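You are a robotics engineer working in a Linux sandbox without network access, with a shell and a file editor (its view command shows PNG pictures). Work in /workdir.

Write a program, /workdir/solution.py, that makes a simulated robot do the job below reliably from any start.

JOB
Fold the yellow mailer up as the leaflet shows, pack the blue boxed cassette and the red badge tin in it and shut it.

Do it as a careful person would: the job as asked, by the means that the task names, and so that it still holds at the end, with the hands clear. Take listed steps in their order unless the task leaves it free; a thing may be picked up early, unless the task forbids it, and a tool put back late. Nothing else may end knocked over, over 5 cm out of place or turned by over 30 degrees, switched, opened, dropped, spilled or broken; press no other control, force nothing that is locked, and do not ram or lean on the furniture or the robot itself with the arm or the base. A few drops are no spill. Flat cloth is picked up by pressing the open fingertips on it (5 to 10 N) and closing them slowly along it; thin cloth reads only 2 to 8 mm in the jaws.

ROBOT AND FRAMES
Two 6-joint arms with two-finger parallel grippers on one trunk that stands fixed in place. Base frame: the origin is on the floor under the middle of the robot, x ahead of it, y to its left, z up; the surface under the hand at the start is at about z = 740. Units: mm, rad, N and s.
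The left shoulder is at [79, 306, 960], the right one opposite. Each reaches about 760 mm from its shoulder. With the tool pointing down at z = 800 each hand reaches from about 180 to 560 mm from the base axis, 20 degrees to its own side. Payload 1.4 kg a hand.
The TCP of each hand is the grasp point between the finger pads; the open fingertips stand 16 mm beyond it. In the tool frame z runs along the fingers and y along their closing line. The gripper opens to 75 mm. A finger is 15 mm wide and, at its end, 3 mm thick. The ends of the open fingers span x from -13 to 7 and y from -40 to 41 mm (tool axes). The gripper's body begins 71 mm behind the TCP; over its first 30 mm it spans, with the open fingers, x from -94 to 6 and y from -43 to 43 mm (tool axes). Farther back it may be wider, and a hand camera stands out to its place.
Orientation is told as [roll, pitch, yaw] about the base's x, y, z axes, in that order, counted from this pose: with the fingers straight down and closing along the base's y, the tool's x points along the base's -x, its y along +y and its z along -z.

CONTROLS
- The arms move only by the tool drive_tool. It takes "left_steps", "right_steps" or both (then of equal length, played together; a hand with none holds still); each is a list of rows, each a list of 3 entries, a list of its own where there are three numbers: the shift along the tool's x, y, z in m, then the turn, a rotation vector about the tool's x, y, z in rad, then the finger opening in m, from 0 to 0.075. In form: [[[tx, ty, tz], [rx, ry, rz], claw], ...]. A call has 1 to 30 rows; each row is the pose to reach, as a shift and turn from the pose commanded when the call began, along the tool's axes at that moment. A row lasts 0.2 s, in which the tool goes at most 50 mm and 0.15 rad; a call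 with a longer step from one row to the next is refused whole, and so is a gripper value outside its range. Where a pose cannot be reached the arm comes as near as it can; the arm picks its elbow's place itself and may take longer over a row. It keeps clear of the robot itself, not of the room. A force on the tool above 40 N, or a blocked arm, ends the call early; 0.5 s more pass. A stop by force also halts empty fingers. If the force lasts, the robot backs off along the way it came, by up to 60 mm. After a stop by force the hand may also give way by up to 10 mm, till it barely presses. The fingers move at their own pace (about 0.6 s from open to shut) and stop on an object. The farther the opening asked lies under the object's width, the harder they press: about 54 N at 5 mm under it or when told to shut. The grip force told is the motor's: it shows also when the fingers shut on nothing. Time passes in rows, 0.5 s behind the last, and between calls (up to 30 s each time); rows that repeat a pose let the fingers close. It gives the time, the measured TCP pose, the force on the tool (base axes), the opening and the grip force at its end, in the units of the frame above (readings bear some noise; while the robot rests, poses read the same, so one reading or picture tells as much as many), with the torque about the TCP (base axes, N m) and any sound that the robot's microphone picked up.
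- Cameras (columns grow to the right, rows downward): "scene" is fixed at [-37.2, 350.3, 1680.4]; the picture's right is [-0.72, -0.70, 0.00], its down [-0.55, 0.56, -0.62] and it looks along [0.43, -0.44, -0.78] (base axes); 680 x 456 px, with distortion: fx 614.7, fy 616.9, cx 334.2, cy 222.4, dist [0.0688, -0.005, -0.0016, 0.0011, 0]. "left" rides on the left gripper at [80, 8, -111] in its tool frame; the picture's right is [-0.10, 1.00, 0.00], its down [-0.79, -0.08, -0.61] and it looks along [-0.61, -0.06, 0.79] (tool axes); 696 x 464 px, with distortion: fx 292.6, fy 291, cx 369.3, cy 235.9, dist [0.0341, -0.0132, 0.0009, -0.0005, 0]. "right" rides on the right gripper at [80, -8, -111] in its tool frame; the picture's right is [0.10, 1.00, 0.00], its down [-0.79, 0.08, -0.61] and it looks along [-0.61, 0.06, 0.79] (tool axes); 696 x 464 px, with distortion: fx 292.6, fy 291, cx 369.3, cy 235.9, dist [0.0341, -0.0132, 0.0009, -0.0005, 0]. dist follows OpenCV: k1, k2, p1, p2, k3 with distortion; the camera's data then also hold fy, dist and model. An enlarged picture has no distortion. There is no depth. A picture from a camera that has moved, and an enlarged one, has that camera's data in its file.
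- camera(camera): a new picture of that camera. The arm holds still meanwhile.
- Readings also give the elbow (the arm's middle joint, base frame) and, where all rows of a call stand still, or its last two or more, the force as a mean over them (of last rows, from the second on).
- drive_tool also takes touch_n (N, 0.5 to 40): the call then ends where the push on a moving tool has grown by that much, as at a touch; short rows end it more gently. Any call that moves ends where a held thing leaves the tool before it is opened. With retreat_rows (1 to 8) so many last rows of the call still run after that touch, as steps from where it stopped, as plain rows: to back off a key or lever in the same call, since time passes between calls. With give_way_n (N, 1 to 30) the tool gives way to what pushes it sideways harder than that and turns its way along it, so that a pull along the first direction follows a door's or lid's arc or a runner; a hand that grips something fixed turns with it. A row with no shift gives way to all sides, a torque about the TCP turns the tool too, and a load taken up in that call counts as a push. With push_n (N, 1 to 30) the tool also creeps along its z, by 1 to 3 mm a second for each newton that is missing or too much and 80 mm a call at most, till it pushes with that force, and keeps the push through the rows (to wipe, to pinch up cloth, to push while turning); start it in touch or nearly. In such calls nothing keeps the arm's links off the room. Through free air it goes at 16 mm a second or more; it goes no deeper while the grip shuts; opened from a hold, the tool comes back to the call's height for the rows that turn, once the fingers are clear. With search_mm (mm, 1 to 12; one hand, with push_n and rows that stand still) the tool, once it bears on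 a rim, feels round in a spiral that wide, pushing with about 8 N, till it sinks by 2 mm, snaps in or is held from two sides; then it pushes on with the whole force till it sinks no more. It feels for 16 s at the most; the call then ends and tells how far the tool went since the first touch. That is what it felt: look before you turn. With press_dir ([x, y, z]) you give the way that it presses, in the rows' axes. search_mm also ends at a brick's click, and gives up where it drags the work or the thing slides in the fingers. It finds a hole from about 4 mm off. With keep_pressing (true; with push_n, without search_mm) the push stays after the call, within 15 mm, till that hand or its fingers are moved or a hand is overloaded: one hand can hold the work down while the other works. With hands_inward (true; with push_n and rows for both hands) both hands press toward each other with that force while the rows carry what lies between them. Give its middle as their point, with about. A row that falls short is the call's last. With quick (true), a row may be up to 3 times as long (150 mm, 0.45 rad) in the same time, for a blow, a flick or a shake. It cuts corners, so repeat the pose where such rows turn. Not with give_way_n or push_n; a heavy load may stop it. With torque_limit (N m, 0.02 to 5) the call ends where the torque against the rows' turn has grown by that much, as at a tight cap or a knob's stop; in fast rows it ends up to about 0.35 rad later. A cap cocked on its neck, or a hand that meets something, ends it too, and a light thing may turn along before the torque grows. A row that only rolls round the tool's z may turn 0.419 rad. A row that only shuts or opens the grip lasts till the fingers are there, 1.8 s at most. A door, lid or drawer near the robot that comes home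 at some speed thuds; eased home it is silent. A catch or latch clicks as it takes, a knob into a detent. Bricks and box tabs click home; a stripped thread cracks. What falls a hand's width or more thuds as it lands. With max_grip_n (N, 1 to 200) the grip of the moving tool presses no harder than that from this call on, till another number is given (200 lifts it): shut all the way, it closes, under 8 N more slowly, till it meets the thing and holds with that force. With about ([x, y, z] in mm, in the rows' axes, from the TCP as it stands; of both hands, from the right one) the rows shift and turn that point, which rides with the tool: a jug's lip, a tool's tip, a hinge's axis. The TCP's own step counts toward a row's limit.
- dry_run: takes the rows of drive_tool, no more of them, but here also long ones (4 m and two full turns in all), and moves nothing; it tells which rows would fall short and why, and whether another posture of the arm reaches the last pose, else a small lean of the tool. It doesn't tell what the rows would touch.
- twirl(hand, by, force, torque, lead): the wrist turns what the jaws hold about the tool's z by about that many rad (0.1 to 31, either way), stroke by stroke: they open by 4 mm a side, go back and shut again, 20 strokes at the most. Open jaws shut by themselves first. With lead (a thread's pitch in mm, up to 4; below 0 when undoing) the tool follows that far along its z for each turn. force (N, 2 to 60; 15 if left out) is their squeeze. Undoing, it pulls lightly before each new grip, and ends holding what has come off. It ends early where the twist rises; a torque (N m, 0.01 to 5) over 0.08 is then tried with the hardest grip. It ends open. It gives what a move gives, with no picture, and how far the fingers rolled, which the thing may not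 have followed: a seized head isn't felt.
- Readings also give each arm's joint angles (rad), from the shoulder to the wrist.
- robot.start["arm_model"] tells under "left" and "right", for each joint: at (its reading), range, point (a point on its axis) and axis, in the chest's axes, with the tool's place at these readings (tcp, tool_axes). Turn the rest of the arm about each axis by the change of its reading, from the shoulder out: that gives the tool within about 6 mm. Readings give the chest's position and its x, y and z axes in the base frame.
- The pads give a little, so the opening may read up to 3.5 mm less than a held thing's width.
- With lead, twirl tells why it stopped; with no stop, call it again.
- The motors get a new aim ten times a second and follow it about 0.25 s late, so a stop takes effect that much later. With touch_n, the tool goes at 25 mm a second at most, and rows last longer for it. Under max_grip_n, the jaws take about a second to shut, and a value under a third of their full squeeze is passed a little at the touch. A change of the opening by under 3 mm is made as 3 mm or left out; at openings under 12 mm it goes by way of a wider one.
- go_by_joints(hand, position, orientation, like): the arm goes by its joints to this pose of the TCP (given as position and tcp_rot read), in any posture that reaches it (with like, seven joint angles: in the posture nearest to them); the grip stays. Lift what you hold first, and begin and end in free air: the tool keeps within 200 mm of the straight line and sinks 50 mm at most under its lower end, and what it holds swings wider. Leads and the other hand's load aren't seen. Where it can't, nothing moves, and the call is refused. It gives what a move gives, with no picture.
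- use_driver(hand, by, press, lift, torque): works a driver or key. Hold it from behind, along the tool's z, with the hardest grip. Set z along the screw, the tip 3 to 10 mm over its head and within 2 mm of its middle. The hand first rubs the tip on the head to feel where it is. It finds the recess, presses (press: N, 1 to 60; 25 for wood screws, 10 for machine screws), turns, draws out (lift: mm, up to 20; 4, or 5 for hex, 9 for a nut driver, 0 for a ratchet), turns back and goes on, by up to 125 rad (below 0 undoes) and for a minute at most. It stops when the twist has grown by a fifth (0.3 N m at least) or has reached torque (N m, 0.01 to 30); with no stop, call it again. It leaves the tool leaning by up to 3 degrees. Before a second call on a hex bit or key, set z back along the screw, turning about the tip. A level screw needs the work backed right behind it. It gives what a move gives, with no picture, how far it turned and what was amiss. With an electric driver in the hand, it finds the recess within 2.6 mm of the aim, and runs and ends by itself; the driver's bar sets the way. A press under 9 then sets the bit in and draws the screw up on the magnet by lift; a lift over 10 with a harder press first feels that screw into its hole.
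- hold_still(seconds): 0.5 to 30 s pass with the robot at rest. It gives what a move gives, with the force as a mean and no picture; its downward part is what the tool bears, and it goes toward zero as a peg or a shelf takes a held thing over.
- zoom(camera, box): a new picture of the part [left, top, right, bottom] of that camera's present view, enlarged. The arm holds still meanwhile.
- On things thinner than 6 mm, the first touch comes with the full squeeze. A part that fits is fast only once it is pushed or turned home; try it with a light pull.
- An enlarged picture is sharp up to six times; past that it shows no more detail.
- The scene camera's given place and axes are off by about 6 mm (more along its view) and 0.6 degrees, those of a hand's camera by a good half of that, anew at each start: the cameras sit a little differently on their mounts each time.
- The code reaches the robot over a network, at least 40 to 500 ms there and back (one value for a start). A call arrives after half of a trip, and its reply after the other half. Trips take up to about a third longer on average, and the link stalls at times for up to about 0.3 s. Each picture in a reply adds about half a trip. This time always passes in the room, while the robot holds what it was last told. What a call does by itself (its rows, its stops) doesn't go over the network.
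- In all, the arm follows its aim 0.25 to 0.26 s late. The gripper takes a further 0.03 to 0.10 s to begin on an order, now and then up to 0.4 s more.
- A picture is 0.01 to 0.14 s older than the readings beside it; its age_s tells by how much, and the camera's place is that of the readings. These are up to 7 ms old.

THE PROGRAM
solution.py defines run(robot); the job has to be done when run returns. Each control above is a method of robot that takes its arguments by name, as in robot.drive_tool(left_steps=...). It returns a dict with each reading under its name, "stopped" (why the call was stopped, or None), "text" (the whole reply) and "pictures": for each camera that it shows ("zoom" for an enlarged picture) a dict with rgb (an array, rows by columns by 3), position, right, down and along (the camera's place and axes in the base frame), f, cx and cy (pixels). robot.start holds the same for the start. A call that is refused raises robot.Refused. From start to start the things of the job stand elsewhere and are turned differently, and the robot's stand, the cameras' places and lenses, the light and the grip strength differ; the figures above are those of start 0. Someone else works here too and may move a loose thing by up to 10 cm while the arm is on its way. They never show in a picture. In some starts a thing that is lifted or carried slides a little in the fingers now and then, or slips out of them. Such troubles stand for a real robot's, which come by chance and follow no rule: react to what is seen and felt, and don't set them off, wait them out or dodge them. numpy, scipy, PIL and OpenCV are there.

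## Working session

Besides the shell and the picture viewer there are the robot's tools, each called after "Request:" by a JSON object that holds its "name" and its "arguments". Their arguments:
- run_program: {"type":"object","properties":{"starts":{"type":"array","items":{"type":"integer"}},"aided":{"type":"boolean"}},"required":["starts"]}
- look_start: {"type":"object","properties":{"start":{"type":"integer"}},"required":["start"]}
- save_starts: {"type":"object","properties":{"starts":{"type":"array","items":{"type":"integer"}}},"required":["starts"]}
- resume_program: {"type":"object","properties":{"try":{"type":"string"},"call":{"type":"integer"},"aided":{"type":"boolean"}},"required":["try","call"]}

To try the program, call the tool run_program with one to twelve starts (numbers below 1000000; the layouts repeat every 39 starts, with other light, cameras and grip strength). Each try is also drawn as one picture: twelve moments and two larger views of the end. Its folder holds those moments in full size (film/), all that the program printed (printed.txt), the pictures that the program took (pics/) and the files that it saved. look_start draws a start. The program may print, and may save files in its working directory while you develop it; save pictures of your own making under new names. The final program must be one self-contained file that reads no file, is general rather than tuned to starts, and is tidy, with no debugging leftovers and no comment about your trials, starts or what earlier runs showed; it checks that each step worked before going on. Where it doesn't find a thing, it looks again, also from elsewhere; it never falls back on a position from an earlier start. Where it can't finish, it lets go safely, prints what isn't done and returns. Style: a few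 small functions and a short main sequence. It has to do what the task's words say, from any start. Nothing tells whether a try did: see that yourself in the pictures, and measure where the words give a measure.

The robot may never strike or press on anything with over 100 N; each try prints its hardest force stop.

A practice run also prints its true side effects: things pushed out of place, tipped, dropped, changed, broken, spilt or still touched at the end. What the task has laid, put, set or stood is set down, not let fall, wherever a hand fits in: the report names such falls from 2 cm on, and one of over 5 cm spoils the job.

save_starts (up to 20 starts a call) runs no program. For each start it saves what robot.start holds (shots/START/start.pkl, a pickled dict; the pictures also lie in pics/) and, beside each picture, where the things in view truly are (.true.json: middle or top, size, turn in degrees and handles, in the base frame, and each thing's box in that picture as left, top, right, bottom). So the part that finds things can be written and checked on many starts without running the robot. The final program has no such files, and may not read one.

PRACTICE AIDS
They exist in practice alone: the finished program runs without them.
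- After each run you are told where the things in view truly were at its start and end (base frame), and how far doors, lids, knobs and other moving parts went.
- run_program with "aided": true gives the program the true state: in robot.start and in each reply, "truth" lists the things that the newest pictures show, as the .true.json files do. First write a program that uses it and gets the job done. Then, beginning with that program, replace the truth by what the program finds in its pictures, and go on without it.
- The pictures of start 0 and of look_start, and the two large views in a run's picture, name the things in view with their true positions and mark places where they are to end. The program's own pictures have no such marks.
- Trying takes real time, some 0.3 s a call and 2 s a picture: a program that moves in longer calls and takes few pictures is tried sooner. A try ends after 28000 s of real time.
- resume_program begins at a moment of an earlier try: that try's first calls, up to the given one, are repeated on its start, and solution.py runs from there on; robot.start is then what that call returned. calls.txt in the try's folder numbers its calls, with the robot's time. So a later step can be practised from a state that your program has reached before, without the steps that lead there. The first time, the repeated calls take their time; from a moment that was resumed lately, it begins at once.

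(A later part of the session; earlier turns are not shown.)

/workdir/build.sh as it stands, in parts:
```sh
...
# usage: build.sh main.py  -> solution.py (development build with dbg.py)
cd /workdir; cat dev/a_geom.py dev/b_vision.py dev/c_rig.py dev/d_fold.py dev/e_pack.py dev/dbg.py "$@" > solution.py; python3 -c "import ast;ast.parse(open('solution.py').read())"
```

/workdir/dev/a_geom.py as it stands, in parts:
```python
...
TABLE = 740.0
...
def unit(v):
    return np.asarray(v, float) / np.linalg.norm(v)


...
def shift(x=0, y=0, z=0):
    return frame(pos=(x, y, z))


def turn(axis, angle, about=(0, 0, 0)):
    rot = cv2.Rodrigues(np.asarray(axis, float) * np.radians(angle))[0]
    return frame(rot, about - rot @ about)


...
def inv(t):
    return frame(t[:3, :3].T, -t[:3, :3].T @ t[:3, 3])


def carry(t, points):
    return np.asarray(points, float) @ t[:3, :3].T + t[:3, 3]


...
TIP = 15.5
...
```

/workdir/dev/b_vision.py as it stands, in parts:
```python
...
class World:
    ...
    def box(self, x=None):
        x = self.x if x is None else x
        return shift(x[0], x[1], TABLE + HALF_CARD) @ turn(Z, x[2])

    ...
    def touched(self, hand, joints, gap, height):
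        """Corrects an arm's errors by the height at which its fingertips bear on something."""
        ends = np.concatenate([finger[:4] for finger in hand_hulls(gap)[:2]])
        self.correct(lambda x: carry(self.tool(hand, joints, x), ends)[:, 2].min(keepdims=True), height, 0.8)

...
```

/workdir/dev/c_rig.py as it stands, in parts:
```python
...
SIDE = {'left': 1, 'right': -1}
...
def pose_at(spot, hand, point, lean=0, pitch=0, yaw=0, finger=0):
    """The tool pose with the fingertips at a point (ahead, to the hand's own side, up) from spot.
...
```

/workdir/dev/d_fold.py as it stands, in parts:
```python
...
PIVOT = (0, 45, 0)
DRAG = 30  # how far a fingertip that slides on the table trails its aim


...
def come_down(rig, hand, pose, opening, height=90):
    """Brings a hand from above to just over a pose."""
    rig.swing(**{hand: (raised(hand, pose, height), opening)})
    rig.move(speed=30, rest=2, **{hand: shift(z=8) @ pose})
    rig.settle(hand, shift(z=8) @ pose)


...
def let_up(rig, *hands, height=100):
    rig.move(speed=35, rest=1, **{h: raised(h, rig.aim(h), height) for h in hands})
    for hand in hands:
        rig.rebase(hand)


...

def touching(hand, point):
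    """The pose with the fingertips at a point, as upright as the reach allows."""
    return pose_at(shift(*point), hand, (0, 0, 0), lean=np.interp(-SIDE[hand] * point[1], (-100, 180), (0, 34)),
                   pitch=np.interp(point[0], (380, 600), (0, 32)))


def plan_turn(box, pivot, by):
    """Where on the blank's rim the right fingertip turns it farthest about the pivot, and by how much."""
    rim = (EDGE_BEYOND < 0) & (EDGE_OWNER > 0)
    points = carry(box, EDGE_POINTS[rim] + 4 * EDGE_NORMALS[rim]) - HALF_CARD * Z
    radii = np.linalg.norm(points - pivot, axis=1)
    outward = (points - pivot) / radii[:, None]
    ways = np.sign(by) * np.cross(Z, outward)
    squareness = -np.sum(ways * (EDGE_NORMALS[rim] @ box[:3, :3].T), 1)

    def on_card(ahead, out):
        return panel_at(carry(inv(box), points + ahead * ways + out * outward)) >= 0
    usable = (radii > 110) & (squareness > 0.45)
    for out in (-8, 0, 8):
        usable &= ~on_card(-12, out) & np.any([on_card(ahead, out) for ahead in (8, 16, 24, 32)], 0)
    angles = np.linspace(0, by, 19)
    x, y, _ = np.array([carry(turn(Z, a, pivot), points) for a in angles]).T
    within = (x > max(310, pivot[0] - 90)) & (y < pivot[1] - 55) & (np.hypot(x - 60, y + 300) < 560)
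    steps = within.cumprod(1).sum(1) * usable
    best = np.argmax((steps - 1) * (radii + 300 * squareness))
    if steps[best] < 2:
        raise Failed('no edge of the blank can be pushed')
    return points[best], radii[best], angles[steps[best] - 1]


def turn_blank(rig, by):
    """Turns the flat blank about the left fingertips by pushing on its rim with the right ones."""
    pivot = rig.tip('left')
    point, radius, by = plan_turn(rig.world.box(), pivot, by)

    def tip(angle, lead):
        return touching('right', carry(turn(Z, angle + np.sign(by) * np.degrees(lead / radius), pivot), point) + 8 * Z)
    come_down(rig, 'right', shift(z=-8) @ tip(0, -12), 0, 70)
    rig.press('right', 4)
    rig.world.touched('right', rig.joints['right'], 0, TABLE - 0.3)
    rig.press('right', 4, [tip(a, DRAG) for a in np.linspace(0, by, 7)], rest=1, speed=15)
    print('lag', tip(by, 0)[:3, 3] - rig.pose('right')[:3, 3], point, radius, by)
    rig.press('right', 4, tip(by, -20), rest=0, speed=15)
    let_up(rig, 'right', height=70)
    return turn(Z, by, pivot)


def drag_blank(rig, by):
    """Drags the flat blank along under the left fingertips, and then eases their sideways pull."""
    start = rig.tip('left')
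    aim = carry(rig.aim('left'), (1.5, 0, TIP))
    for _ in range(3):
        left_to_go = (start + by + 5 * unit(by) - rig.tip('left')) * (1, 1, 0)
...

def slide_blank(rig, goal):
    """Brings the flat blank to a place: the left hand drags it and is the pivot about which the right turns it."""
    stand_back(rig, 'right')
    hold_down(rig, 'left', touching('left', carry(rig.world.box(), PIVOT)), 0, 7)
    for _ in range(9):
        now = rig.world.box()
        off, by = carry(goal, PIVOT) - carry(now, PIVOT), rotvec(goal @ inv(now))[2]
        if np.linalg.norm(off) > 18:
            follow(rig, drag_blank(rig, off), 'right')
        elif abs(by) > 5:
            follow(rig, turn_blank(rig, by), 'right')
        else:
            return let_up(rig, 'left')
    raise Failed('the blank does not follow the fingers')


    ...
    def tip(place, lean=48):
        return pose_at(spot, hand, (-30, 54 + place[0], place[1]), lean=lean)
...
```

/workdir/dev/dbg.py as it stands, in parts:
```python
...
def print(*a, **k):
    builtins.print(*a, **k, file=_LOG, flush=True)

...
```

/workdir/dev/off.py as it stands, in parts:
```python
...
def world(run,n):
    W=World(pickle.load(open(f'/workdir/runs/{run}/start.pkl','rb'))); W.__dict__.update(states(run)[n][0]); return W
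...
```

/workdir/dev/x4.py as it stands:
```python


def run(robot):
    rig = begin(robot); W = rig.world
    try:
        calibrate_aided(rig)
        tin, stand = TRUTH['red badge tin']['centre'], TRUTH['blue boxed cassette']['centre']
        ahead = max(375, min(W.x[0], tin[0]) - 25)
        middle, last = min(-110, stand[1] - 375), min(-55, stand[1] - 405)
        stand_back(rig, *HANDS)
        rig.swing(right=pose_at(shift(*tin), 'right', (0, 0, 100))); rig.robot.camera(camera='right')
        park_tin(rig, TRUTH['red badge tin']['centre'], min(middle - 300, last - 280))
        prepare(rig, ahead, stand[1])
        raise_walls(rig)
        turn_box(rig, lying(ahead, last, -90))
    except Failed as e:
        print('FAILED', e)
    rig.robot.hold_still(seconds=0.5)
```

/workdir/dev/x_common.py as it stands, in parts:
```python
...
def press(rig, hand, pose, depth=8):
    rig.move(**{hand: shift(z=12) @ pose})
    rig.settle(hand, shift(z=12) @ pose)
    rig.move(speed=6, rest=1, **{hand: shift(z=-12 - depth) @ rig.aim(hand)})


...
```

View /workdir/runs/026_start13/film.png

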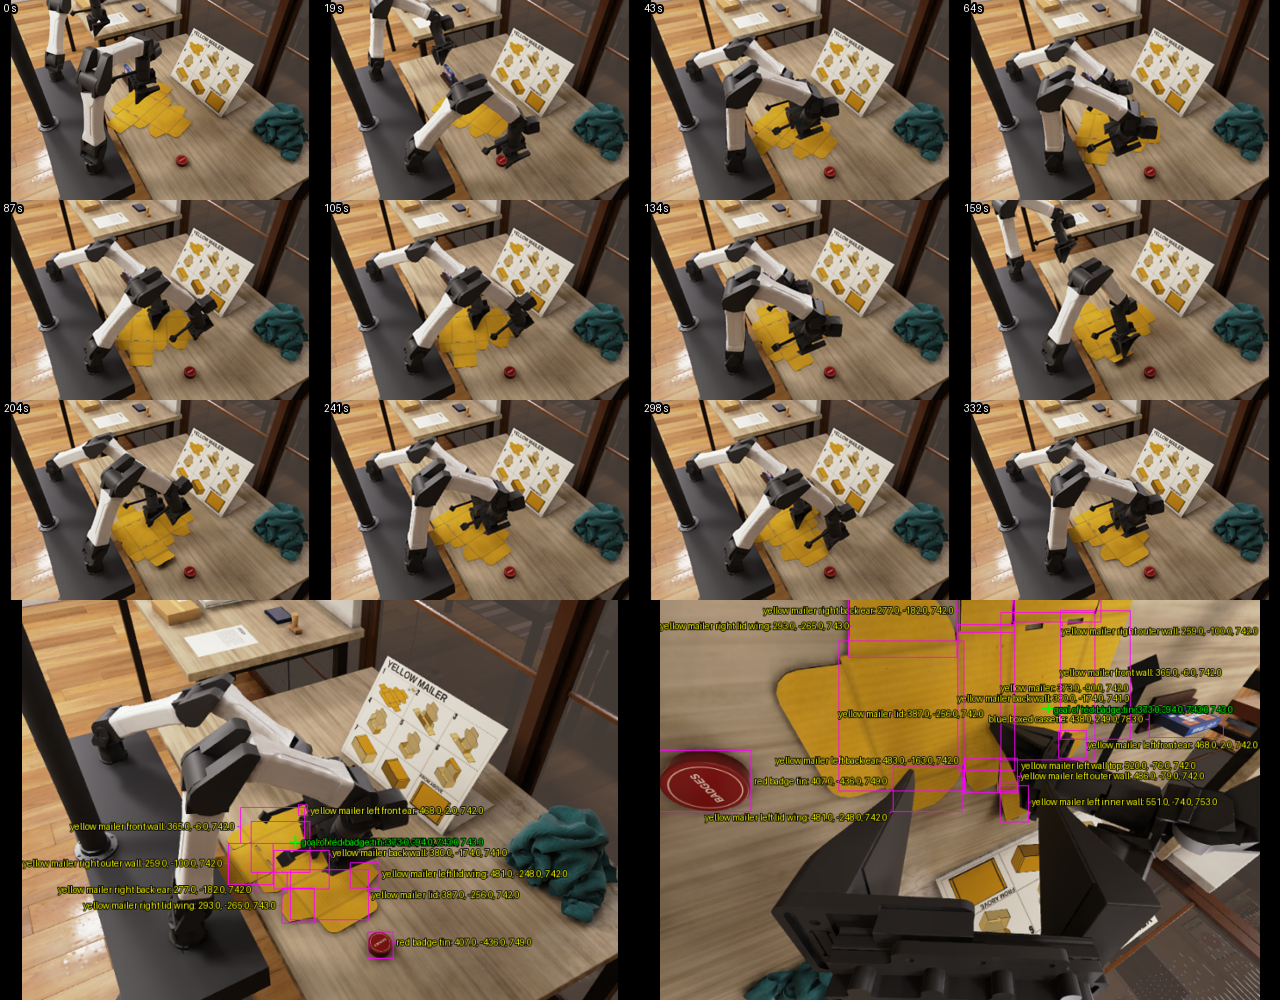

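```bash
cd /workdir; cat > /tmp/p.py <<'EOF'
import re
s = open('dev/d_fold.py').read()
a = s.index('def touching(hand, point):'); b = s.index('def plan_turn')
s = s[:a] + '''def touching(hand, point, back=0):
    """The pose with the fingertips at a point, as upright as the reach allows or, to push outward, tilted back."""
    lean = np.interp(-SIDE[hand] * point[1], (-100, 180), (12 * back, 34))
    pitch = np.interp(point[0], (310, 370, 600), (10 * back, 30 * back, 32))
    return pose_at(shift(*point), hand, (0, 0, 0), lean=lean, pitch=pitch)


def shove(rig, hand, force, points, back=0):
    """Slides pressed fingertips through points, and then eases their sideways pull."""
    aim = carry(rig.aim(hand), (1.5, 0, TIP))
    for point in [*points, points[-1], points[-1]]:
        to_go = (point - rig.tip(hand)) * (1, 1, 0)
        if np.linalg.norm(to_go) > 6:
            aim = np.maximum(aim + to_go, (300, -600, 0))
            rig.press(hand, force, touching(hand, aim, back), rest=1, speed=20)
            print('   shove', hand, point, rig.tip(hand), aim)
    rig.press(hand, 6, touching(hand, np.r_[rig.tip(hand)[:2], aim[2]], back), rest=1, keep_pressing=hand == 'left')


''' + s[b:]
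a = s.index('def turn_blank'); b = s.index('def slide_blank')
s = s[:a] + '''def turn_blank(rig, by):
    """Turns the flat blank about the left fingertips by pushing on its rim with the right ones."""
    pivot = rig.tip('left')
    point, radius, by = plan_turn(rig.world.box(), pivot, by)

    def place(angle, lead):
        return carry(turn(Z, angle + np.sign(by) * np.degrees(lead / radius), pivot), point)
    come_down(rig, 'right', touching('right', place(0, -12), by > 0), 0, 70)
    rig.press('right', 6)
    rig.world.touched('right', rig.joints['right'], 0, TABLE - 0.3)
    print('turn', by, 'at', carry(inv(rig.world.box()), point))
    shove(rig, 'right', 6, [place(a, 9) for a in np.linspace(0, by, 2 + int(abs(by) / 18))[1:]], by > 0)
    let_up(rig, 'right', height=70)
    return turn(Z, by, pivot)


def drag_blank(rig, by):
    shove(rig, 'left', 10, [rig.tip('left') + by + 5 * unit(by)])
    return shift(*by)


''' + s[b:]
s = s.replace("elif abs(by) > 5:", "elif abs(by) > 7:").replace("DRAG = 30  # how far a fingertip that slides on the table trails its aim\n", "")
s = s.replace("for ahead in (8, 16, 24, 32)], 0)", "for ahead in (8, 16, 24, 32)], 0)")
open('dev/d_fold.py', 'w').write(s)
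EOF
python3 /tmp/p.py; sed -i '1,2d' dev/a_geom.py; head -3 dev/a_geom.py; ./build.sh dev/x_common.py dev/x4.py; cat /tmp/t1.py; cat /tmp/t3.py; cat dev/mock.py; nproc
```

```text
import cv2
import numpy as np
from scipy.ndimage import map_coordinates
exec(open('/workdir/dev/mock.py').read())
import sys
L={0:((363,-133,-58),(447,196),(370,-445)),1:((380,-99,-87),(346,243),(313,-359)),7:((464,51,-108),(552,429),(472,-216)),6:((462,-41,-73),(520,282),(484,-416)),13:((407,22,-157),(438,248),(407,-373)),17:((438,22,37),(420,410),(420,-220)),12:((349,81,-126),(390,349),(408,-276))}
for k in map(int,sys.argv[1:]):
    box,stand,tin=L[k]
    r=Mock(load(k),box,stand); print('=====',k)
    ahead = max(375, min(box[0], tin[0]) - 25); middle, last = min(-110, stand[1] - 375), min(-55, stand[1] - 405)
    try:
        stand_back(r,*HANDS); park_tin(r,tin,min(middle - 300, last - 280))
        prepare(r,ahead,stand[1]); raise_walls(r)
        turn_box(r,lying(ahead,last,-90))
        fold_ears(r); roll_sides(r)
    except Failed as e: print('FAILED',e)
    for w in list(r.found):
        if w.startswith(('bend_ear','roll_side','turn_box')): r.found[w]={a:b for a,b in r.found[w].items() if not any(t in a for t in ('ear','inner','wing','lid','front','back'))}
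    r.report(4)
exec(open('/workdir/dev/mock.py').read())
W=World(load(0)); rs=np.random.RandomState(0)
for ahead,middle in ((375,-110),(375,-179),(440,-110)):
  for yaw0 in range(-180,180,25):
    s=f'{ahead} {middle} {yaw0}:'; pivot=np.array([ahead,middle,741.4]); now=lying(0,0,yaw0); now=shift(*pivot-carry(now,PIVOT))@now
    for goal in (-90,180):
        s+=' |'
        for _ in range(8):
            by=(goal-rotvec(now)[2]+180)%360-180
            if abs(by)<5: break
            try: p,r,a=plan_turn(now,pivot,by)
            except Failed: s+=' FAIL'; break
            s+=f' {a:.0f}{carry(inv(now),p)[:2].round().astype(int)}'; now=turn(Z,a,pivot)@now
        if yaw0!=-180: break
    print(s)
"""offline: perfect robot, reports reach and clearance per calling function"""
import inspect, collections
from scipy.spatial import ConvexHull
exec(open('/workdir/dev/off.py').read())
import os
for f in ('d_fold','e_pack'):
    if os.path.exists(f'/workdir/dev/{f}.py'): exec(open(f'/workdir/dev/{f}.py').read())
def watch(*a,**k): pass
def grid(outline):
    lo,hi=outline.min(0),outline.max(0)
    g=np.stack(np.meshgrid(np.arange(lo[0],hi[0],6),np.arange(lo[1],hi[1],6)),-1).reshape(-1,2)
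    g=g[[cv2.pointPolygonTest(outline.astype(np.float32),tuple(p),False)>=0 for p in g]]
    return np.c_[g,0*g[:,0]]
CLOUD={n:np.r_[grid(PANELS[n][3]),EDGE_POINTS[EDGE_OWNER==k]] for k,n in enumerate(NAMES)}
PIECES=['finger','finger','body','wrist','camera','stalk']
EQ=[ConvexHull(p).equations for p in hand_hulls(0)]
def surface(p):
    w=np.random.RandomState(0).dirichlet(np.ones(len(p))*.15,150); return np.r_[p,w@p]
def depth(tool,gap,pts):
    q=carry(inv(tool),pts); out=[]
    for k,e in enumerate(EQ):
        qq=q-(0,(gap/2,-gap/2,0,0,0,0)[k],0)
        out.append(-(qq@e[:,:3].T+e[:,3]).max(1).min())
    return out
def nm(n): return n if isinstance(n,str) else n[0]+'LR'[n[1]>0]
class Mock(Rig):
    def __init__(self,start,box,stand=None):
        self.world=World(start); self.note(start); self.command=dict(self.joints); self.opening={h:75. for h in HANDS}
        self.world.x[:3]=box; self.found=collections.OrderedDict(); self.rows=0; self.pics=0; self.hit=True; self.carrying=False
        self.obst={} if stand is None else {'cassette':np.array([(stand[0]+a,stand[1]+b,818) for a in (-9,9) for b in range(-55,56,5)]),'stand':np.array([(stand[0]+a,stand[1]+b,760) for a in range(-35,36,10) for b in range(-65,66,10)])}
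    def where(self):
        st=[f for f in inspect.stack(0) if f.filename=='<string>' and f.function not in ('where','move','swing','play','settle','press','<lambda>','<dictcomp>','<module>','set_crease')]
        return '<'.join(f'{f.function}:{f.lineno}' for f in st[:2])
    def put(self,w,k,v): d=self.found.setdefault(w,{}); d[k]=max(d.get(k,-1e9),v)
    def play(self,tracks,**o):
        w=self.where(); W=self.world
        obst={nm(n):carry(t,CLOUD[n]) for n,t in W.panels().items() if n!='base'}|self.obst
        n=len(next(iter(tracks.values()))); self.rows+=n+2.5*np.ceil(n/30)+2
        for i in range(n):
            for h,t in tracks.items():
                d,a=apart(W.chains[h].pose(self.command[h]),W.chains[h].pose(t[i][0]))
                if d>50 or a>8.5: self.put(w,'STEP',max(d,a))
                self.command[h],self.opening[h]=t[i]
            self.joints=dict(self.command); self.gaps=dict(self.opening)
            for h in tracks:
                ch=W.chains[h]; q=self.joints[h]; m=np.minimum(q-ch.limits[0],ch.limits[1]-q)
                if m.min()<8: self.put(w,f'{h[0]}:J{JOINTS[m.argmin()]+1}',-m.min())
                if q[2]>self.ELBOW[1] or q[2]<self.ELBOW[0]: self.put(w,f'{h[0]}:elbow',q[2])
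                if not self.hit: continue
                T=self.pose(h); g=self.gaps[h]
                for k,p in enumerate(hand_hulls(g)):
                    z=carry(T,p[4:] if k<2 else p)[:,2].min()-TABLE
                    if z<8: self.put(w,f'{h[0]}:{PIECES[k]}/table',-z)
                for k,p in enumerate(hand_hulls(g)):
                    q=carry(T,surface(p)); q=q[(q[:,2]<905)&(q[:,2]>790)&(abs(q[:,1])<470)]
                    if len(q) and q[:,0].min()<185: self.put(w,f'{h[0]}:{PIECES[k]}/shelf',185-q[:,0].min())
                O=OTHER[h]; other={'hand':np.concatenate([carry(self.pose(O),surface(p)) for p in hand_hulls(self.gaps[O])])} if np.linalg.norm(T[:3,3]-self.pose(O)[:3,3])<330 else {}
                for name,pts in (obst|other).items():
                    for k,d in enumerate(depth(T,g,pts)):
                        if d>(-10 if name in('hand','cassette','stand') else -3): self.put(w,f'{h[0]}:{PIECES[k]}/{name}',d)
    ELBOW=(-1e9,1e9)
    def rebase(self,h): self.rows+=6
    def look(self,*c): self.pics+=len(c); return {}
    def report(self,least=0,only=None):
        for w,d in self.found.items():
            t=' '.join(f'{k}={v:.0f}' for k,v in d.items() if (v>least or ':J' in k or 'cass' in k) and not (only and k[0]!=only and '/' in k))
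            if t: print(w,t)
        self.found.clear(); print('time',self.rows*.2,'pics',self.pics)
World.touched=lambda *a: None
2
```

```bash
cd /workdir; python3 /tmp/t1.py 1 0 6 2>&1 | grep -v shove\ \ | cut -c1-200 | grep -v '^   shove\|^turn ' | head -60
```

```text
===== 1
come_down:39<hold_down:50 r:body/tuck=6
let_up:55<bend_wall:233 r:body/tuck=5
turn_box:158 r:wrist/tuck=20
turn_box:159 r:wrist/tuck=20
turn_box:160 r:body/tuck=20 r:wrist/tuck=20 r:finger/tuck=12
time 415.8 pics 25
===== 0
bend_wall:221<raise_walls:345 r:J5=-7
turn_box:158 r:wrist/tuck=18
turn_box:159 r:wrist/tuck=18
turn_box:160 r:body/tuck=19 r:wrist/tuck=19 r:finger/tuck=12
release_base:262<fold_ears:353 r:J7=-5
come_down:38<hold_down:50 r:body/tuck=6
roll_side:304<roll_sides:359 l:body/cassette=-8
release_base:262<roll_sides:360 r:J7=-5
time 431.40000000000003 pics 26
===== 6
stand_back:21 r:J5=-6
come_down:39<pinch_up:179 r:J5=-5
pinch_up:181<lift_flap:196 r:J5=-5
come_down:39<hold_down:50 r:body/tuck=6
let_up:55<bend_wall:233 r:body/tuck=5
turn_box:160 r:finger/tuck=11 r:body/tuck=19 r:wrist/tuck=6
roll_side:304<roll_sides:359 l:body/cassette=-9
time 415.40000000000003 pics 26
```

Request:
{"name": "run_program", "arguments": {"starts": [1,0,6], "aided": true}}

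```text
start 1: the program ran to its end; ended at 405 s after 253 calls; force stops 1, the hardest at 43 N; side effects: none; picture: runs/027_start1/film.png
truly, at the start (base frame, mm): yellow mailer middle [380.0, -99.0, 741.0], turned -87.0 degrees; blue boxed cassette middle [346.0, 243.0, 783.0], turned -89.0 degrees; yellow mailer inside top [384.0, -98.0, 743.0], turned -87.0 degrees; red badge tin middle [313.0, -359.0, 749.0], turned 164.0 degrees; yellow mailer left front ear middle [290.0, 0.0, 741.0], turned to -0.0 degrees (shut 90.0, open 0.0); yellow mailer left wall top middle [371.0, 49.0, 741.0], turned to 0.0 degrees (shut 90.0, open 0.0); yellow mailer left inner wall middle [369.0, 82.0, 741.0], turned to 0.0 degrees (shut 90.0, open 0.0); yellow mailer left outer wall middle [373.0, 15.0, 741.0], turned to -0.0 degrees (shut 90.0, open 0.0); yellow mailer right front ear middle [303.0, -207.0, 741.0], turned to -0.0 degrees (shut 90.0, open 0.0); yellow mailer right outer wall middle [387.0, -213.0, 741.0], turned to -0.0 degrees (shut 90.0, open 0.0); yellow mailer right wall top middle [389.0, -246.0, 741.0], turned to 0.0 degrees (shut 90.0, open 0.0); yellow mailer front wall middle [296.0, -104.0, 741.0], turned to 0.0 degrees (shut 90.0, open 0.0); yellow mailer right inner wall middle [391.0, -280.0, 741.0], turned to 0.0 degrees (shut 90.0, open 0.0); yellow mailer left back ear middle [456.0, 10.0, 741.0], turned to 0.0 degrees (shut 90.0, open 0.0); yellow mailer right back ear middle [469.0, -197.0, 741.0], turned to 0.0 degrees (shut 90.0, open 0.0); cassette stand middle [346.0, 243.0, 750.0], turned -89.0 degrees
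truly, at the end (base frame, mm): yellow mailer middle [387.0, -135.0, 741.0], turned 170.0 degrees; blue boxed cassette middle [346.0, 243.0, 783.0], turned -89.0 degrees; yellow mailer inside top [386.0, -139.0, 743.0], turned 170.0 degrees; red badge tin middle [316.0, -428.0, 749.0], turned 165.0 degrees; yellow mailer tuck flap middle [372.0, -218.0, 890.0], turned to -20.9 degrees (shut 90.0, open 0.0); yellow mailer lid middle [370.0, -230.0, 813.0], turned to 85.7 degrees (shut 90.0, open 0.0); yellow mailer right lid wing middle [277.0, -216.0, 814.0], turned to -7.4 degrees (shut 90.0, open 0.0); yellow mailer left lid wing middle [462.0, -250.0, 814.0], turned to -10.0 degrees (shut 90.0, open 0.0); yellow mailer back wall middle [373.0, -216.0, 752.0], turned to 20.2 degrees (shut 90.0, open 0.0); yellow mailer right front ear middle [299.0, -37.0, 754.0], turned to 0.0 degrees (shut 90.0, open 0.0); yellow mailer front wall middle [401.0, -54.0, 754.0], turned to 24.4 degrees (shut 90.0, open 0.0); yellow mailer right back ear middle [271.0, -196.0, 752.0], turned to 1.1 degrees (shut 90.0, open 0.0); yellow mailer left back ear middle [475.0, -233.0, 752.0], turned to 0.1 degrees (shut 90.0, open 0.0); cassette stand middle [346.0, 243.0, 750.0], turned -89.0 degrees; yellow mailer left front ear middle [503.0, -73.0, 754.0], turned to -0.1 degrees (shut 90.0, open 0.0); yellow mailer right outer wall middle [275.0, -115.0, 742.0], turned to 0.1 degrees (shut 90.0, open 0.0)
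truly, parts that move: yellow mailer left front ear turns from 90 (shut) to 0 (open) degrees: -0 at the start, -0.1 to -0 on the way, -0.1 at the end; yellow mailer left wall top turns from 90 (shut) to 0 (open) degrees: 0 at the start, -0.5 to 5.6 on the way, -0.4 at the end; yellow mailer left inner wall turns from 90 (shut) to 0 (open) degrees: 0 at the start, 0 to 54.8 on the way, 24.3 at the end; yellow mailer left outer wall turns from 90 (shut) to 0 (open) degrees: -0 at the start, -0.1 to 0.8 on the way, 0.1 at the end; yellow mailer right front ear turns from 90 (shut) to 0 (open) degrees: -0 at the start, -0 to -0 on the way, 0 at the end; yellow mailer right outer wall turns from 90 (shut) to 0 (open) degrees: -0 at the start, -0.4 to 0.8 on the way, 0.1 at the end; yellow mailer right wall top turns from 90 (shut) to 0 (open) degrees: 0 at the start, -0.8 to 5 on the way, -0.4 at the end; yellow mailer front wall turns from 90 (shut) to 0 (open) degrees: 0 at the start, 0 to 56.4 on the way, 24.4 at the end

start 0: the program ran to its end; ended at 495 s after 312 calls; force stops 1, the hardest at 42 N; side effects: none; picture: runs/027_start0/film.png
truly, at the start (base frame, mm): yellow mailer middle [363.0, -133.0, 741.0], turned -58.0 degrees; blue boxed cassette middle [447.0, 196.0, 783.0], turned -91.0 degrees; yellow mailer inside top [367.0, -130.0, 743.0], turned -58.0 degrees; red badge tin middle [370.0, -445.0, 749.0], turned -152.0 degrees; yellow mailer right front ear middle [347.0, -264.0, 741.0], turned to -0.0 degrees (shut 90.0, open 0.0); yellow mailer right wall top middle [441.0, -258.0, 741.0], turned to 0.0 degrees (shut 90.0, open 0.0); yellow mailer right outer wall middle [423.0, -229.0, 741.0], turned to -0.0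 degrees (shut 90.0, open 0.0); yellow mailer right inner wall middle [459.0, -286.0, 741.0], turned to 0.0 degrees (shut 90.0, open 0.0); yellow mailer front wall middle [292.0, -177.0, 741.0], turned to 0.0 degrees (shut 90.0, open 0.0); yellow mailer right back ear middle [489.0, -177.0, 741.0], turned to 0.0 degrees (shut 90.0, open 0.0); cassette stand middle [447.0, 196.0, 750.0], turned -91.0 degrees; yellow mailer left front ear middle [238.0, -88.0, 741.0], turned to -0.0 degrees (shut 90.0, open 0.0); yellow mailer back wall middle [435.0, -88.0, 741.0], turned to -0.0 degrees (shut 90.0, open 0.0); yellow mailer left outer wall middle [303.0, -36.0, 741.0], turned to -0.0 degrees (shut 90.0, open 0.0); yellow mailer right lid wing middle [556.0, -124.0, 741.0], turned to 0.0 degrees (shut 90.0, open 0.0); order slip middle [520.0, 680.0, 880.0], its own corners [[415.0, 754.0, 880.0], [415.0, 606.0, 880.0], [625.0, 606.0, 880.0], [625.0, 754.0, 880.0]], 99% lying open
truly, at the end (base frame, mm): yellow mailer middle [365.0, -183.0, 741.0], turned 173.0 degrees; blue boxed cassette middle [447.0, 196.0, 783.0], turned -91.0 degrees; yellow mailer inside top [364.0, -187.0, 743.0], turned 173.0 degrees; red badge tin middle [371.0, -484.0, 749.0], turned -153.0 degrees; yellow mailer tuck flap middle [355.0, -267.0, 889.0], turned to -20.2 degrees (shut 90.0, open 0.0); yellow mailer lid middle [353.0, -279.0, 812.0], turned to 87.2 degrees (shut 90.0, open 0.0); yellow mailer right lid wing middle [259.0, -270.0, 813.0], turned to -6.0 degrees (shut 90.0, open 0.0); yellow mailer left lid wing middle [446.0, -294.0, 813.0], turned to -9.5 degrees (shut 90.0, open 0.0); yellow mailer right front ear middle [271.0, -91.0, 754.0], turned to 0.0 degrees (shut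 90.0, open 0.0); yellow mailer front wall middle [374.0, -102.0, 755.0], turned to 25.8 degrees (shut 90.0, open 0.0); yellow mailer back wall middle [355.0, -265.0, 751.0], turned to 19.0 degrees (shut 90.0, open 0.0); yellow mailer right back ear middle [252.0, -251.0, 751.0], turned to 1.2 degrees (shut 90.0, open 0.0); yellow mailer left back ear middle [458.0, -276.0, 751.0], turned to 0.2 degrees (shut 90.0, open 0.0); yellow mailer left front ear middle [477.0, -116.0, 754.0], turned to -0.0 degrees (shut 90.0, open 0.0); yellow mailer right outer wall middle [252.0, -169.0, 742.0], turned to 0.1 degrees (shut 90.0, open 0.0); yellow mailer right wall top middle [218.0, -165.0, 742.0], turned to -0.3 degrees (shut 90.0, open 0.0)
truly, parts that move: yellow mailer right front ear turns from 90 (shut) to 0 (open) degrees: -0 at the start, -0 to -0 on the way, 0 at the end; yellow mailer right wall top turns from 90 (shut) to 0 (open) degrees: 0 at the start, -0.6 to 5.5 on the way, -0.3 at the end; yellow mailer right outer wall turns from 90 (shut) to 0 (open) degrees: -0 at the start, -0.1 to 0.7 on the way, 0.1 at the end; yellow mailer right inner wall turns from 90 (shut) to 0 (open) degrees: 0 at the start, -0.1 to 53.5 on the way, 22.5 at the end; yellow mailer front wall turns from 90 (shut) to 0 (open) degrees: 0 at the start, 0 to 58.1 on the way, 25.8 at the end; yellow mailer right back ear turns from 90 (shut) to 0 (open) degrees: 0 at the start, 0 to 1.4 on the way, 1.2 at the end; yellow mailer left front ear turns from 90 (shut) to 0 (open) degrees: -0 at the start, -0 to 0.1 on the way, -0 at the end; yellow mailer back wall turns from 90 (shut) to 0 (open) degrees: -0 at the start, -0 to 50.4 on the way, 19 at the end

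start 6: the program ran to its end; ended at 382 s after 263 calls; force stops 0; side effects: none; picture: runs/027_start6/film.png
truly, at the start (base frame, mm): yellow mailer middle [462.0, -41.0, 741.0], turned -73.0 degrees; blue boxed cassette middle [520.0, 282.0, 783.0], turned -92.0 degrees; yellow mailer inside top [466.0, -40.0, 743.0], turned -73.0 degrees; red badge tin middle [484.0, -416.0, 749.0], turned -170.0 degrees; cassette stand middle [520.0, 282.0, 750.0], turned -92.0 degrees; yellow mailer left inner wall middle [410.0, 132.0, 741.0], turned to 0.0 degrees (shut 90.0, open 0.0); yellow mailer left wall top middle [419.0, 100.0, 741.0], turned to 0.0 degrees (shut 90.0, open 0.0)
truly, at the end (base frame, mm): yellow mailer middle [436.0, -112.0, 741.0], turned 175.0 degrees; blue boxed cassette middle [520.0, 282.0, 783.0], turned -92.0 degrees; yellow mailer inside top [436.0, -116.0, 743.0], turned 175.0 degrees; red badge tin middle [484.0, -416.0, 749.0], turned -170.0 degrees; yellow mailer tuck flap middle [428.0, -202.0, 889.0], turned to -23.8 degrees (shut 90.0, open 0.0); yellow mailer lid middle [427.0, -210.0, 812.0], turned to 85.5 degrees (shut 90.0, open 0.0); yellow mailer right lid wing middle [333.0, -202.0, 813.0], turned to -1.3 degrees (shut 90.0, open 0.0); yellow mailer left lid wing middle [521.0, -221.0, 813.0], turned to -4.8 degrees (shut 90.0, open 0.0); yellow mailer back wall middle [429.0, -195.0, 752.0], turned to 19.2 degrees (shut 90.0, open 0.0); yellow mailer right front ear middle [340.0, -24.0, 757.0], turned to 0.0 degrees (shut 90.0, open 0.0); yellow mailer front wall middle [444.0, -33.0, 757.0], turned to 31.2 degrees (shut 90.0, open 0.0); yellow mailer right back ear middle [326.0, -184.0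, 752.0], turned to 1.2 degrees (shut 90.0, open 0.0); yellow mailer left back ear middle [532.0, -203.0, 751.0], turned to 0.1 degrees (shut 90.0, open 0.0); yellow mailer left front ear middle [547.0, -43.0, 757.0], turned to -0.0 degrees (shut 90.0, open 0.0); yellow mailer right outer wall middle [323.0, -102.0, 742.0], turned to 0.0 degrees (shut 90.0, open 0.0); yellow mailer right wall top middle [289.0, -99.0, 741.0], turned to -0.4 degrees (shut 90.0, open 0.0)
truly, parts that move: yellow mailer left inner wall turns from 90 (shut) to 0 (open) degrees: 0 at the start, -0.1 to 65.8 on the way, 30.8 at the end; yellow mailer left wall top turns from 90 (shut) to 0 (open) degrees: 0 at the start, -3.6 to 5.5 on the way, -0.3 at the end; yellow mailer left outer wall turns from 90 (shut) to 0 (open) degrees: -0 at the start, -0.6 to 0.2 on the way, 0.1 at the end; yellow mailer right front ear turns from 90 (shut) to 0 (open) degrees: -0 at the start, -0 to -0 on the way, 0 at the end; yellow mailer right outer wall turns from 90 (shut) to 0 (open) degrees: -0 at the start, -0.1 to 0.7 on the way, 0 at the end; yellow mailer left back ear turns from 90 (shut) to 0 (open) degrees: 0 at the start, 0 to 0.1 on the way, 0.1 at the end; yellow mailer right wall top turns from 90 (shut) to 0 (open) degrees: 0 at the start, -1.1 to 5 on the way, -0.4 at the end; yellow mailer right inner wall turns from 90 (shut) to 0 (open) degrees: 0 at the start, 0 to 54.1 on the way, 22.3 at the end
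```

```bash
cd /workdir; for s in 1 0 6; do ls -l --time-style=full-iso runs/027_start$s/start.pkl runs/027_start$s/log.txt | awk '{print $7,$9}'; done; grep -v '^   shove' runs/027_start1/log.txt | cut -c1-230
```

```text
23:35:04.861143129 runs/027_start1/log.txt
23:24:31.805053354 runs/027_start1/start.pkl
23:37:40.334843853 runs/027_start0/log.txt
23:24:30.799775366 runs/027_start0/start.pkl
23:34:51.305071179 runs/027_start6/log.txt
23:24:31.262400000 runs/027_start6/start.pkl
[True, True] [600 667] [370.9 -99.2 -84.2]
[True, True] [588 688] [370.5 -95.5 -85.3]
[True, True] [330 378] [371.  -96.4 -85.3]
[-0.8  0.4  0.1  3.2  0.3 -0.7  2.4 -1.5  2.4  0.2  0.1 -0. ] [ 0.5 -0.1  0.2  0.6  0.5  1.8  1.3  1.3  1.6 -0.4  0.2  0. ]
[30] fit4 r found [276 336] box [ 338.7 -147.9  -85.1] err [-6.3  4.1  0.9] tilt 0
[35] fit5 r found [184 200] box [ 334.1 -147.7  -84.5] err [-9.9  3.3  1.5] tilt 0
[44] pinched r tips [   2. -189.   48.   -2. -157.    5.] aim-pose [1. 9. 8.] F [-1.  3. 14.] gap 54.4 innerR=55 [([337.0, -156.0, 742.0], -83.0, 0)]
[48] fit6 r found [157 165] box [ 330.5 -152.9  -81.9] err [-6.5  3.1  1.1] tilt 0 innerR 23/24
[50] fit7 r found [149 161] box [ 333.2 -148.7  -82.1] err [-3.8  7.3  0.9] tilt 0
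[59] pinched r tips [ -4. 155.   5.  -3. 187.  49.] aim-pose [ 4. -8.  7.] F [ 1. -3. 14.] gap 54.4 innerL=55 [([333.0, -154.0, 742.0], -85.0, 0)]
[63] fit8 r found [108 122] box [ 329.2 -145.5  -83.8] err [-4.8  9.5  1.2] tilt 0 innerL 26/25
turn -69.43238213348586 at [103.5 115.4  -1.4]
[83] fit10 r found [215 224] box [ 315.8  -95.3 -132.6] err [-4.2  3.7  0.4] tilt 0
[88] fit11 r found [199 217] box [ 336.5 -109.  -132.1] err [-6.5  5.   0.9] tilt 0
turn -47.868930192770755 at [-72.  247.5  -1.4]
[102] fit12 r found [119 165] box [374.9 -89.7 184.6] err [0.9 0.3 0.6] tilt 0 innerL 25/24
[107] fit13 r found [156 170] box [367.7 -84.  185.2] err [-5.3  5.   1.2] tilt 0 innerR 23/23
[115] pinched r tips [-37.  57.   3. -36.  88.  44.] aim-pose [ 2. -5. 12.] F [-0. -3. 12.] gap 51.2 front=5 innerR=23 [([372.0, -78.0, 742.0], -176.0, 0)]
[119] fit14 r found [150 167] box [365.6 -72.4 184.8] err [-6.4  6.6  0.8] tilt 0 front 7/5 innerR 23/23
[121] fit15 r found [145 168] box [366.6 -70.9 185. ] err [-5.4  8.1  1. ] tilt 0 front 7/5 innerR 23/23
[129] pinched r tips [-38.  57.   4. -36.  91.  49.] aim-pose [ 2. -7.  9.] F [ 1. -5. 15.] gap 56.0 front=56 innerR=23 [([372.0, -75.0, 741.0], -176.0, 0)]
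[133] fit16 r found [142 163] box [365.9 -70.4 184.5] err [-7.1  5.6  0.5] tilt 0 front 24/25 innerR 23/23
[135] fit17 r found [148 167] box [365.8 -69.9 184.4] err [-7.2  6.1  0.4] tilt 0 front 24/25
[143] pinched r tips [ -10. -252.   38.  -13. -224.    3.] aim-pose [ 1.  7. 13.] F [-2.  2. 12.] gap 45.4 tuck=6 [([372.0, -87.0, 742.0], -176.0, 0)]
[147] fit18 r found [143 159] box [372.6 -78.9 180.8] err [-11.4   5.1   0.8] tilt 0 front 24/25 tuck 6/6
[149] fit19 r found [154 169] box [373.9 -80.2 180.7] err [-10.1   3.8   0.7] tilt 0 front 24/25 tuck 6/6
[157] pinched r tips [ -11. -256.   44.  -14. -226.    4.] aim-pose [ 3.  9. 10.] F [-1.  2. 15.] gap 50.2 front=25 tuck=61 [([376.0, -89.0, 742.0], -178.0, 0)]
[161] fit20 r found [143 162] box [378.6 -81.6 178.8] err [-10.4   4.4   0.8] tilt 0 front 24/25 tuck 29/29
[167] fit21 r found [239 269] box [380.1 -93.4 177.5] err [-8.9  5.6  0.5] tilt 0 front 24/25 tuck 29/29 innerR 23/23
   [175] drive_tool: stopped in row 2 (right hand): the force on the tool passed its limit at 43 N (the readings are from after the stop); the commanded pose is now the measured one | 
[176] bent r tips [-35.  -4.  43. -35.  -4.  43.] aim-pose [0. 0. 0.] F [ 5. -7.  5.] gap 0.0 front=24 back=30 lid=145 tuck=3 wingR=-21 wingL=-26 [([390.0, -103.0, 741.0], 177.0, 0)]
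[182] fit23 lr found 0 box [380.1 -93.4 177.5] err [-12.9  11.6   5.5] tilt 0 OVERRIDE front 24/24 back 83/10! lid -5/84! tuck 29/8! wingR -0/-7! wingL 0/-10!
[189] fit24 r found [108 143] box [ 385.8 -107.4  172.2] err [-7.2  7.6  1.2] tilt 0 front 24/24 back 8/10 lid 85/84 tuck 8/8 wingR -7/-7 wingL -10/-10
[199] bent r tips [-32.  -8.  29. -32.  -8.  29.] aim-pose [ 11. -13. -18.] F [-8.  3. 16.] gap 0.0 front=24 back=46 lid=144 tuck=-46 wingR=-17 wingL=-22 [([393.0, -117.0, 741.0], 171.0, 0)]
[205] fit26 lr found 0 box [ 385.8 -107.4  172.2] err [-6.2  7.6  1.2] tilt 0 front 24/24 back 83/17! lid -5/85! tuck 8/-19! wingR -7/-8 wingL -10/-10
[212] fit27 r found [118 166] box [ 383.3 -116.8  171.7] err [-6.7  7.2  1.7] tilt 0 front 24/24 back 16/17 lid 87/85 tuck -19/-19 wingR -7/-8 wingL -10/-10
[222] bent r tips [-32.  -9.  29. -32.  -9.  29.] aim-pose [ 10. -12. -17.] F [-9.  1. 17.] gap 0.0 front=24 back=47 lid=144 tuck=-41 wingR=-16 wingL=-20 [([390.0, -126.0, 741.0], 170.0, 0)]
[228] fit29 lr found 0 box [ 383.3 -116.8  171.7] err [-5.7  8.2  0.7] tilt 0 front 24/24 back 83/19! lid -5/86! tuck -19/-20 wingR -7/-7 wingL -10/-10
[235] fit30 r found [117 168] box [ 380.2 -126.3  170.9] err [-7.8  7.7  0.9] tilt 0 front 24/24 back 18/19 lid 86/85 tuck -20/-20 wingR -7/-7 wingL -10/-10
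[246] bent r tips [-31.  -9.  28. -31.  -9.  28.] aim-pose [ 10. -11. -15.] F [-9.  2. 18.] gap 0.0 front=24 back=48 lid=143 tuck=-43 wingR=-15 wingL=-20 [([388.0, -137.0, 741.0], 170.0, 0)]
[252] fit32 lr found 0 box [ 380.2 -126.3  170.9] err [-6.8  8.7  0.9] tilt 0 front 24/24 back 83/20! lid -5/86! tuck -20/-21 wingR -7/-7 wingL -10/-10
FAILED the back does not stay up
```

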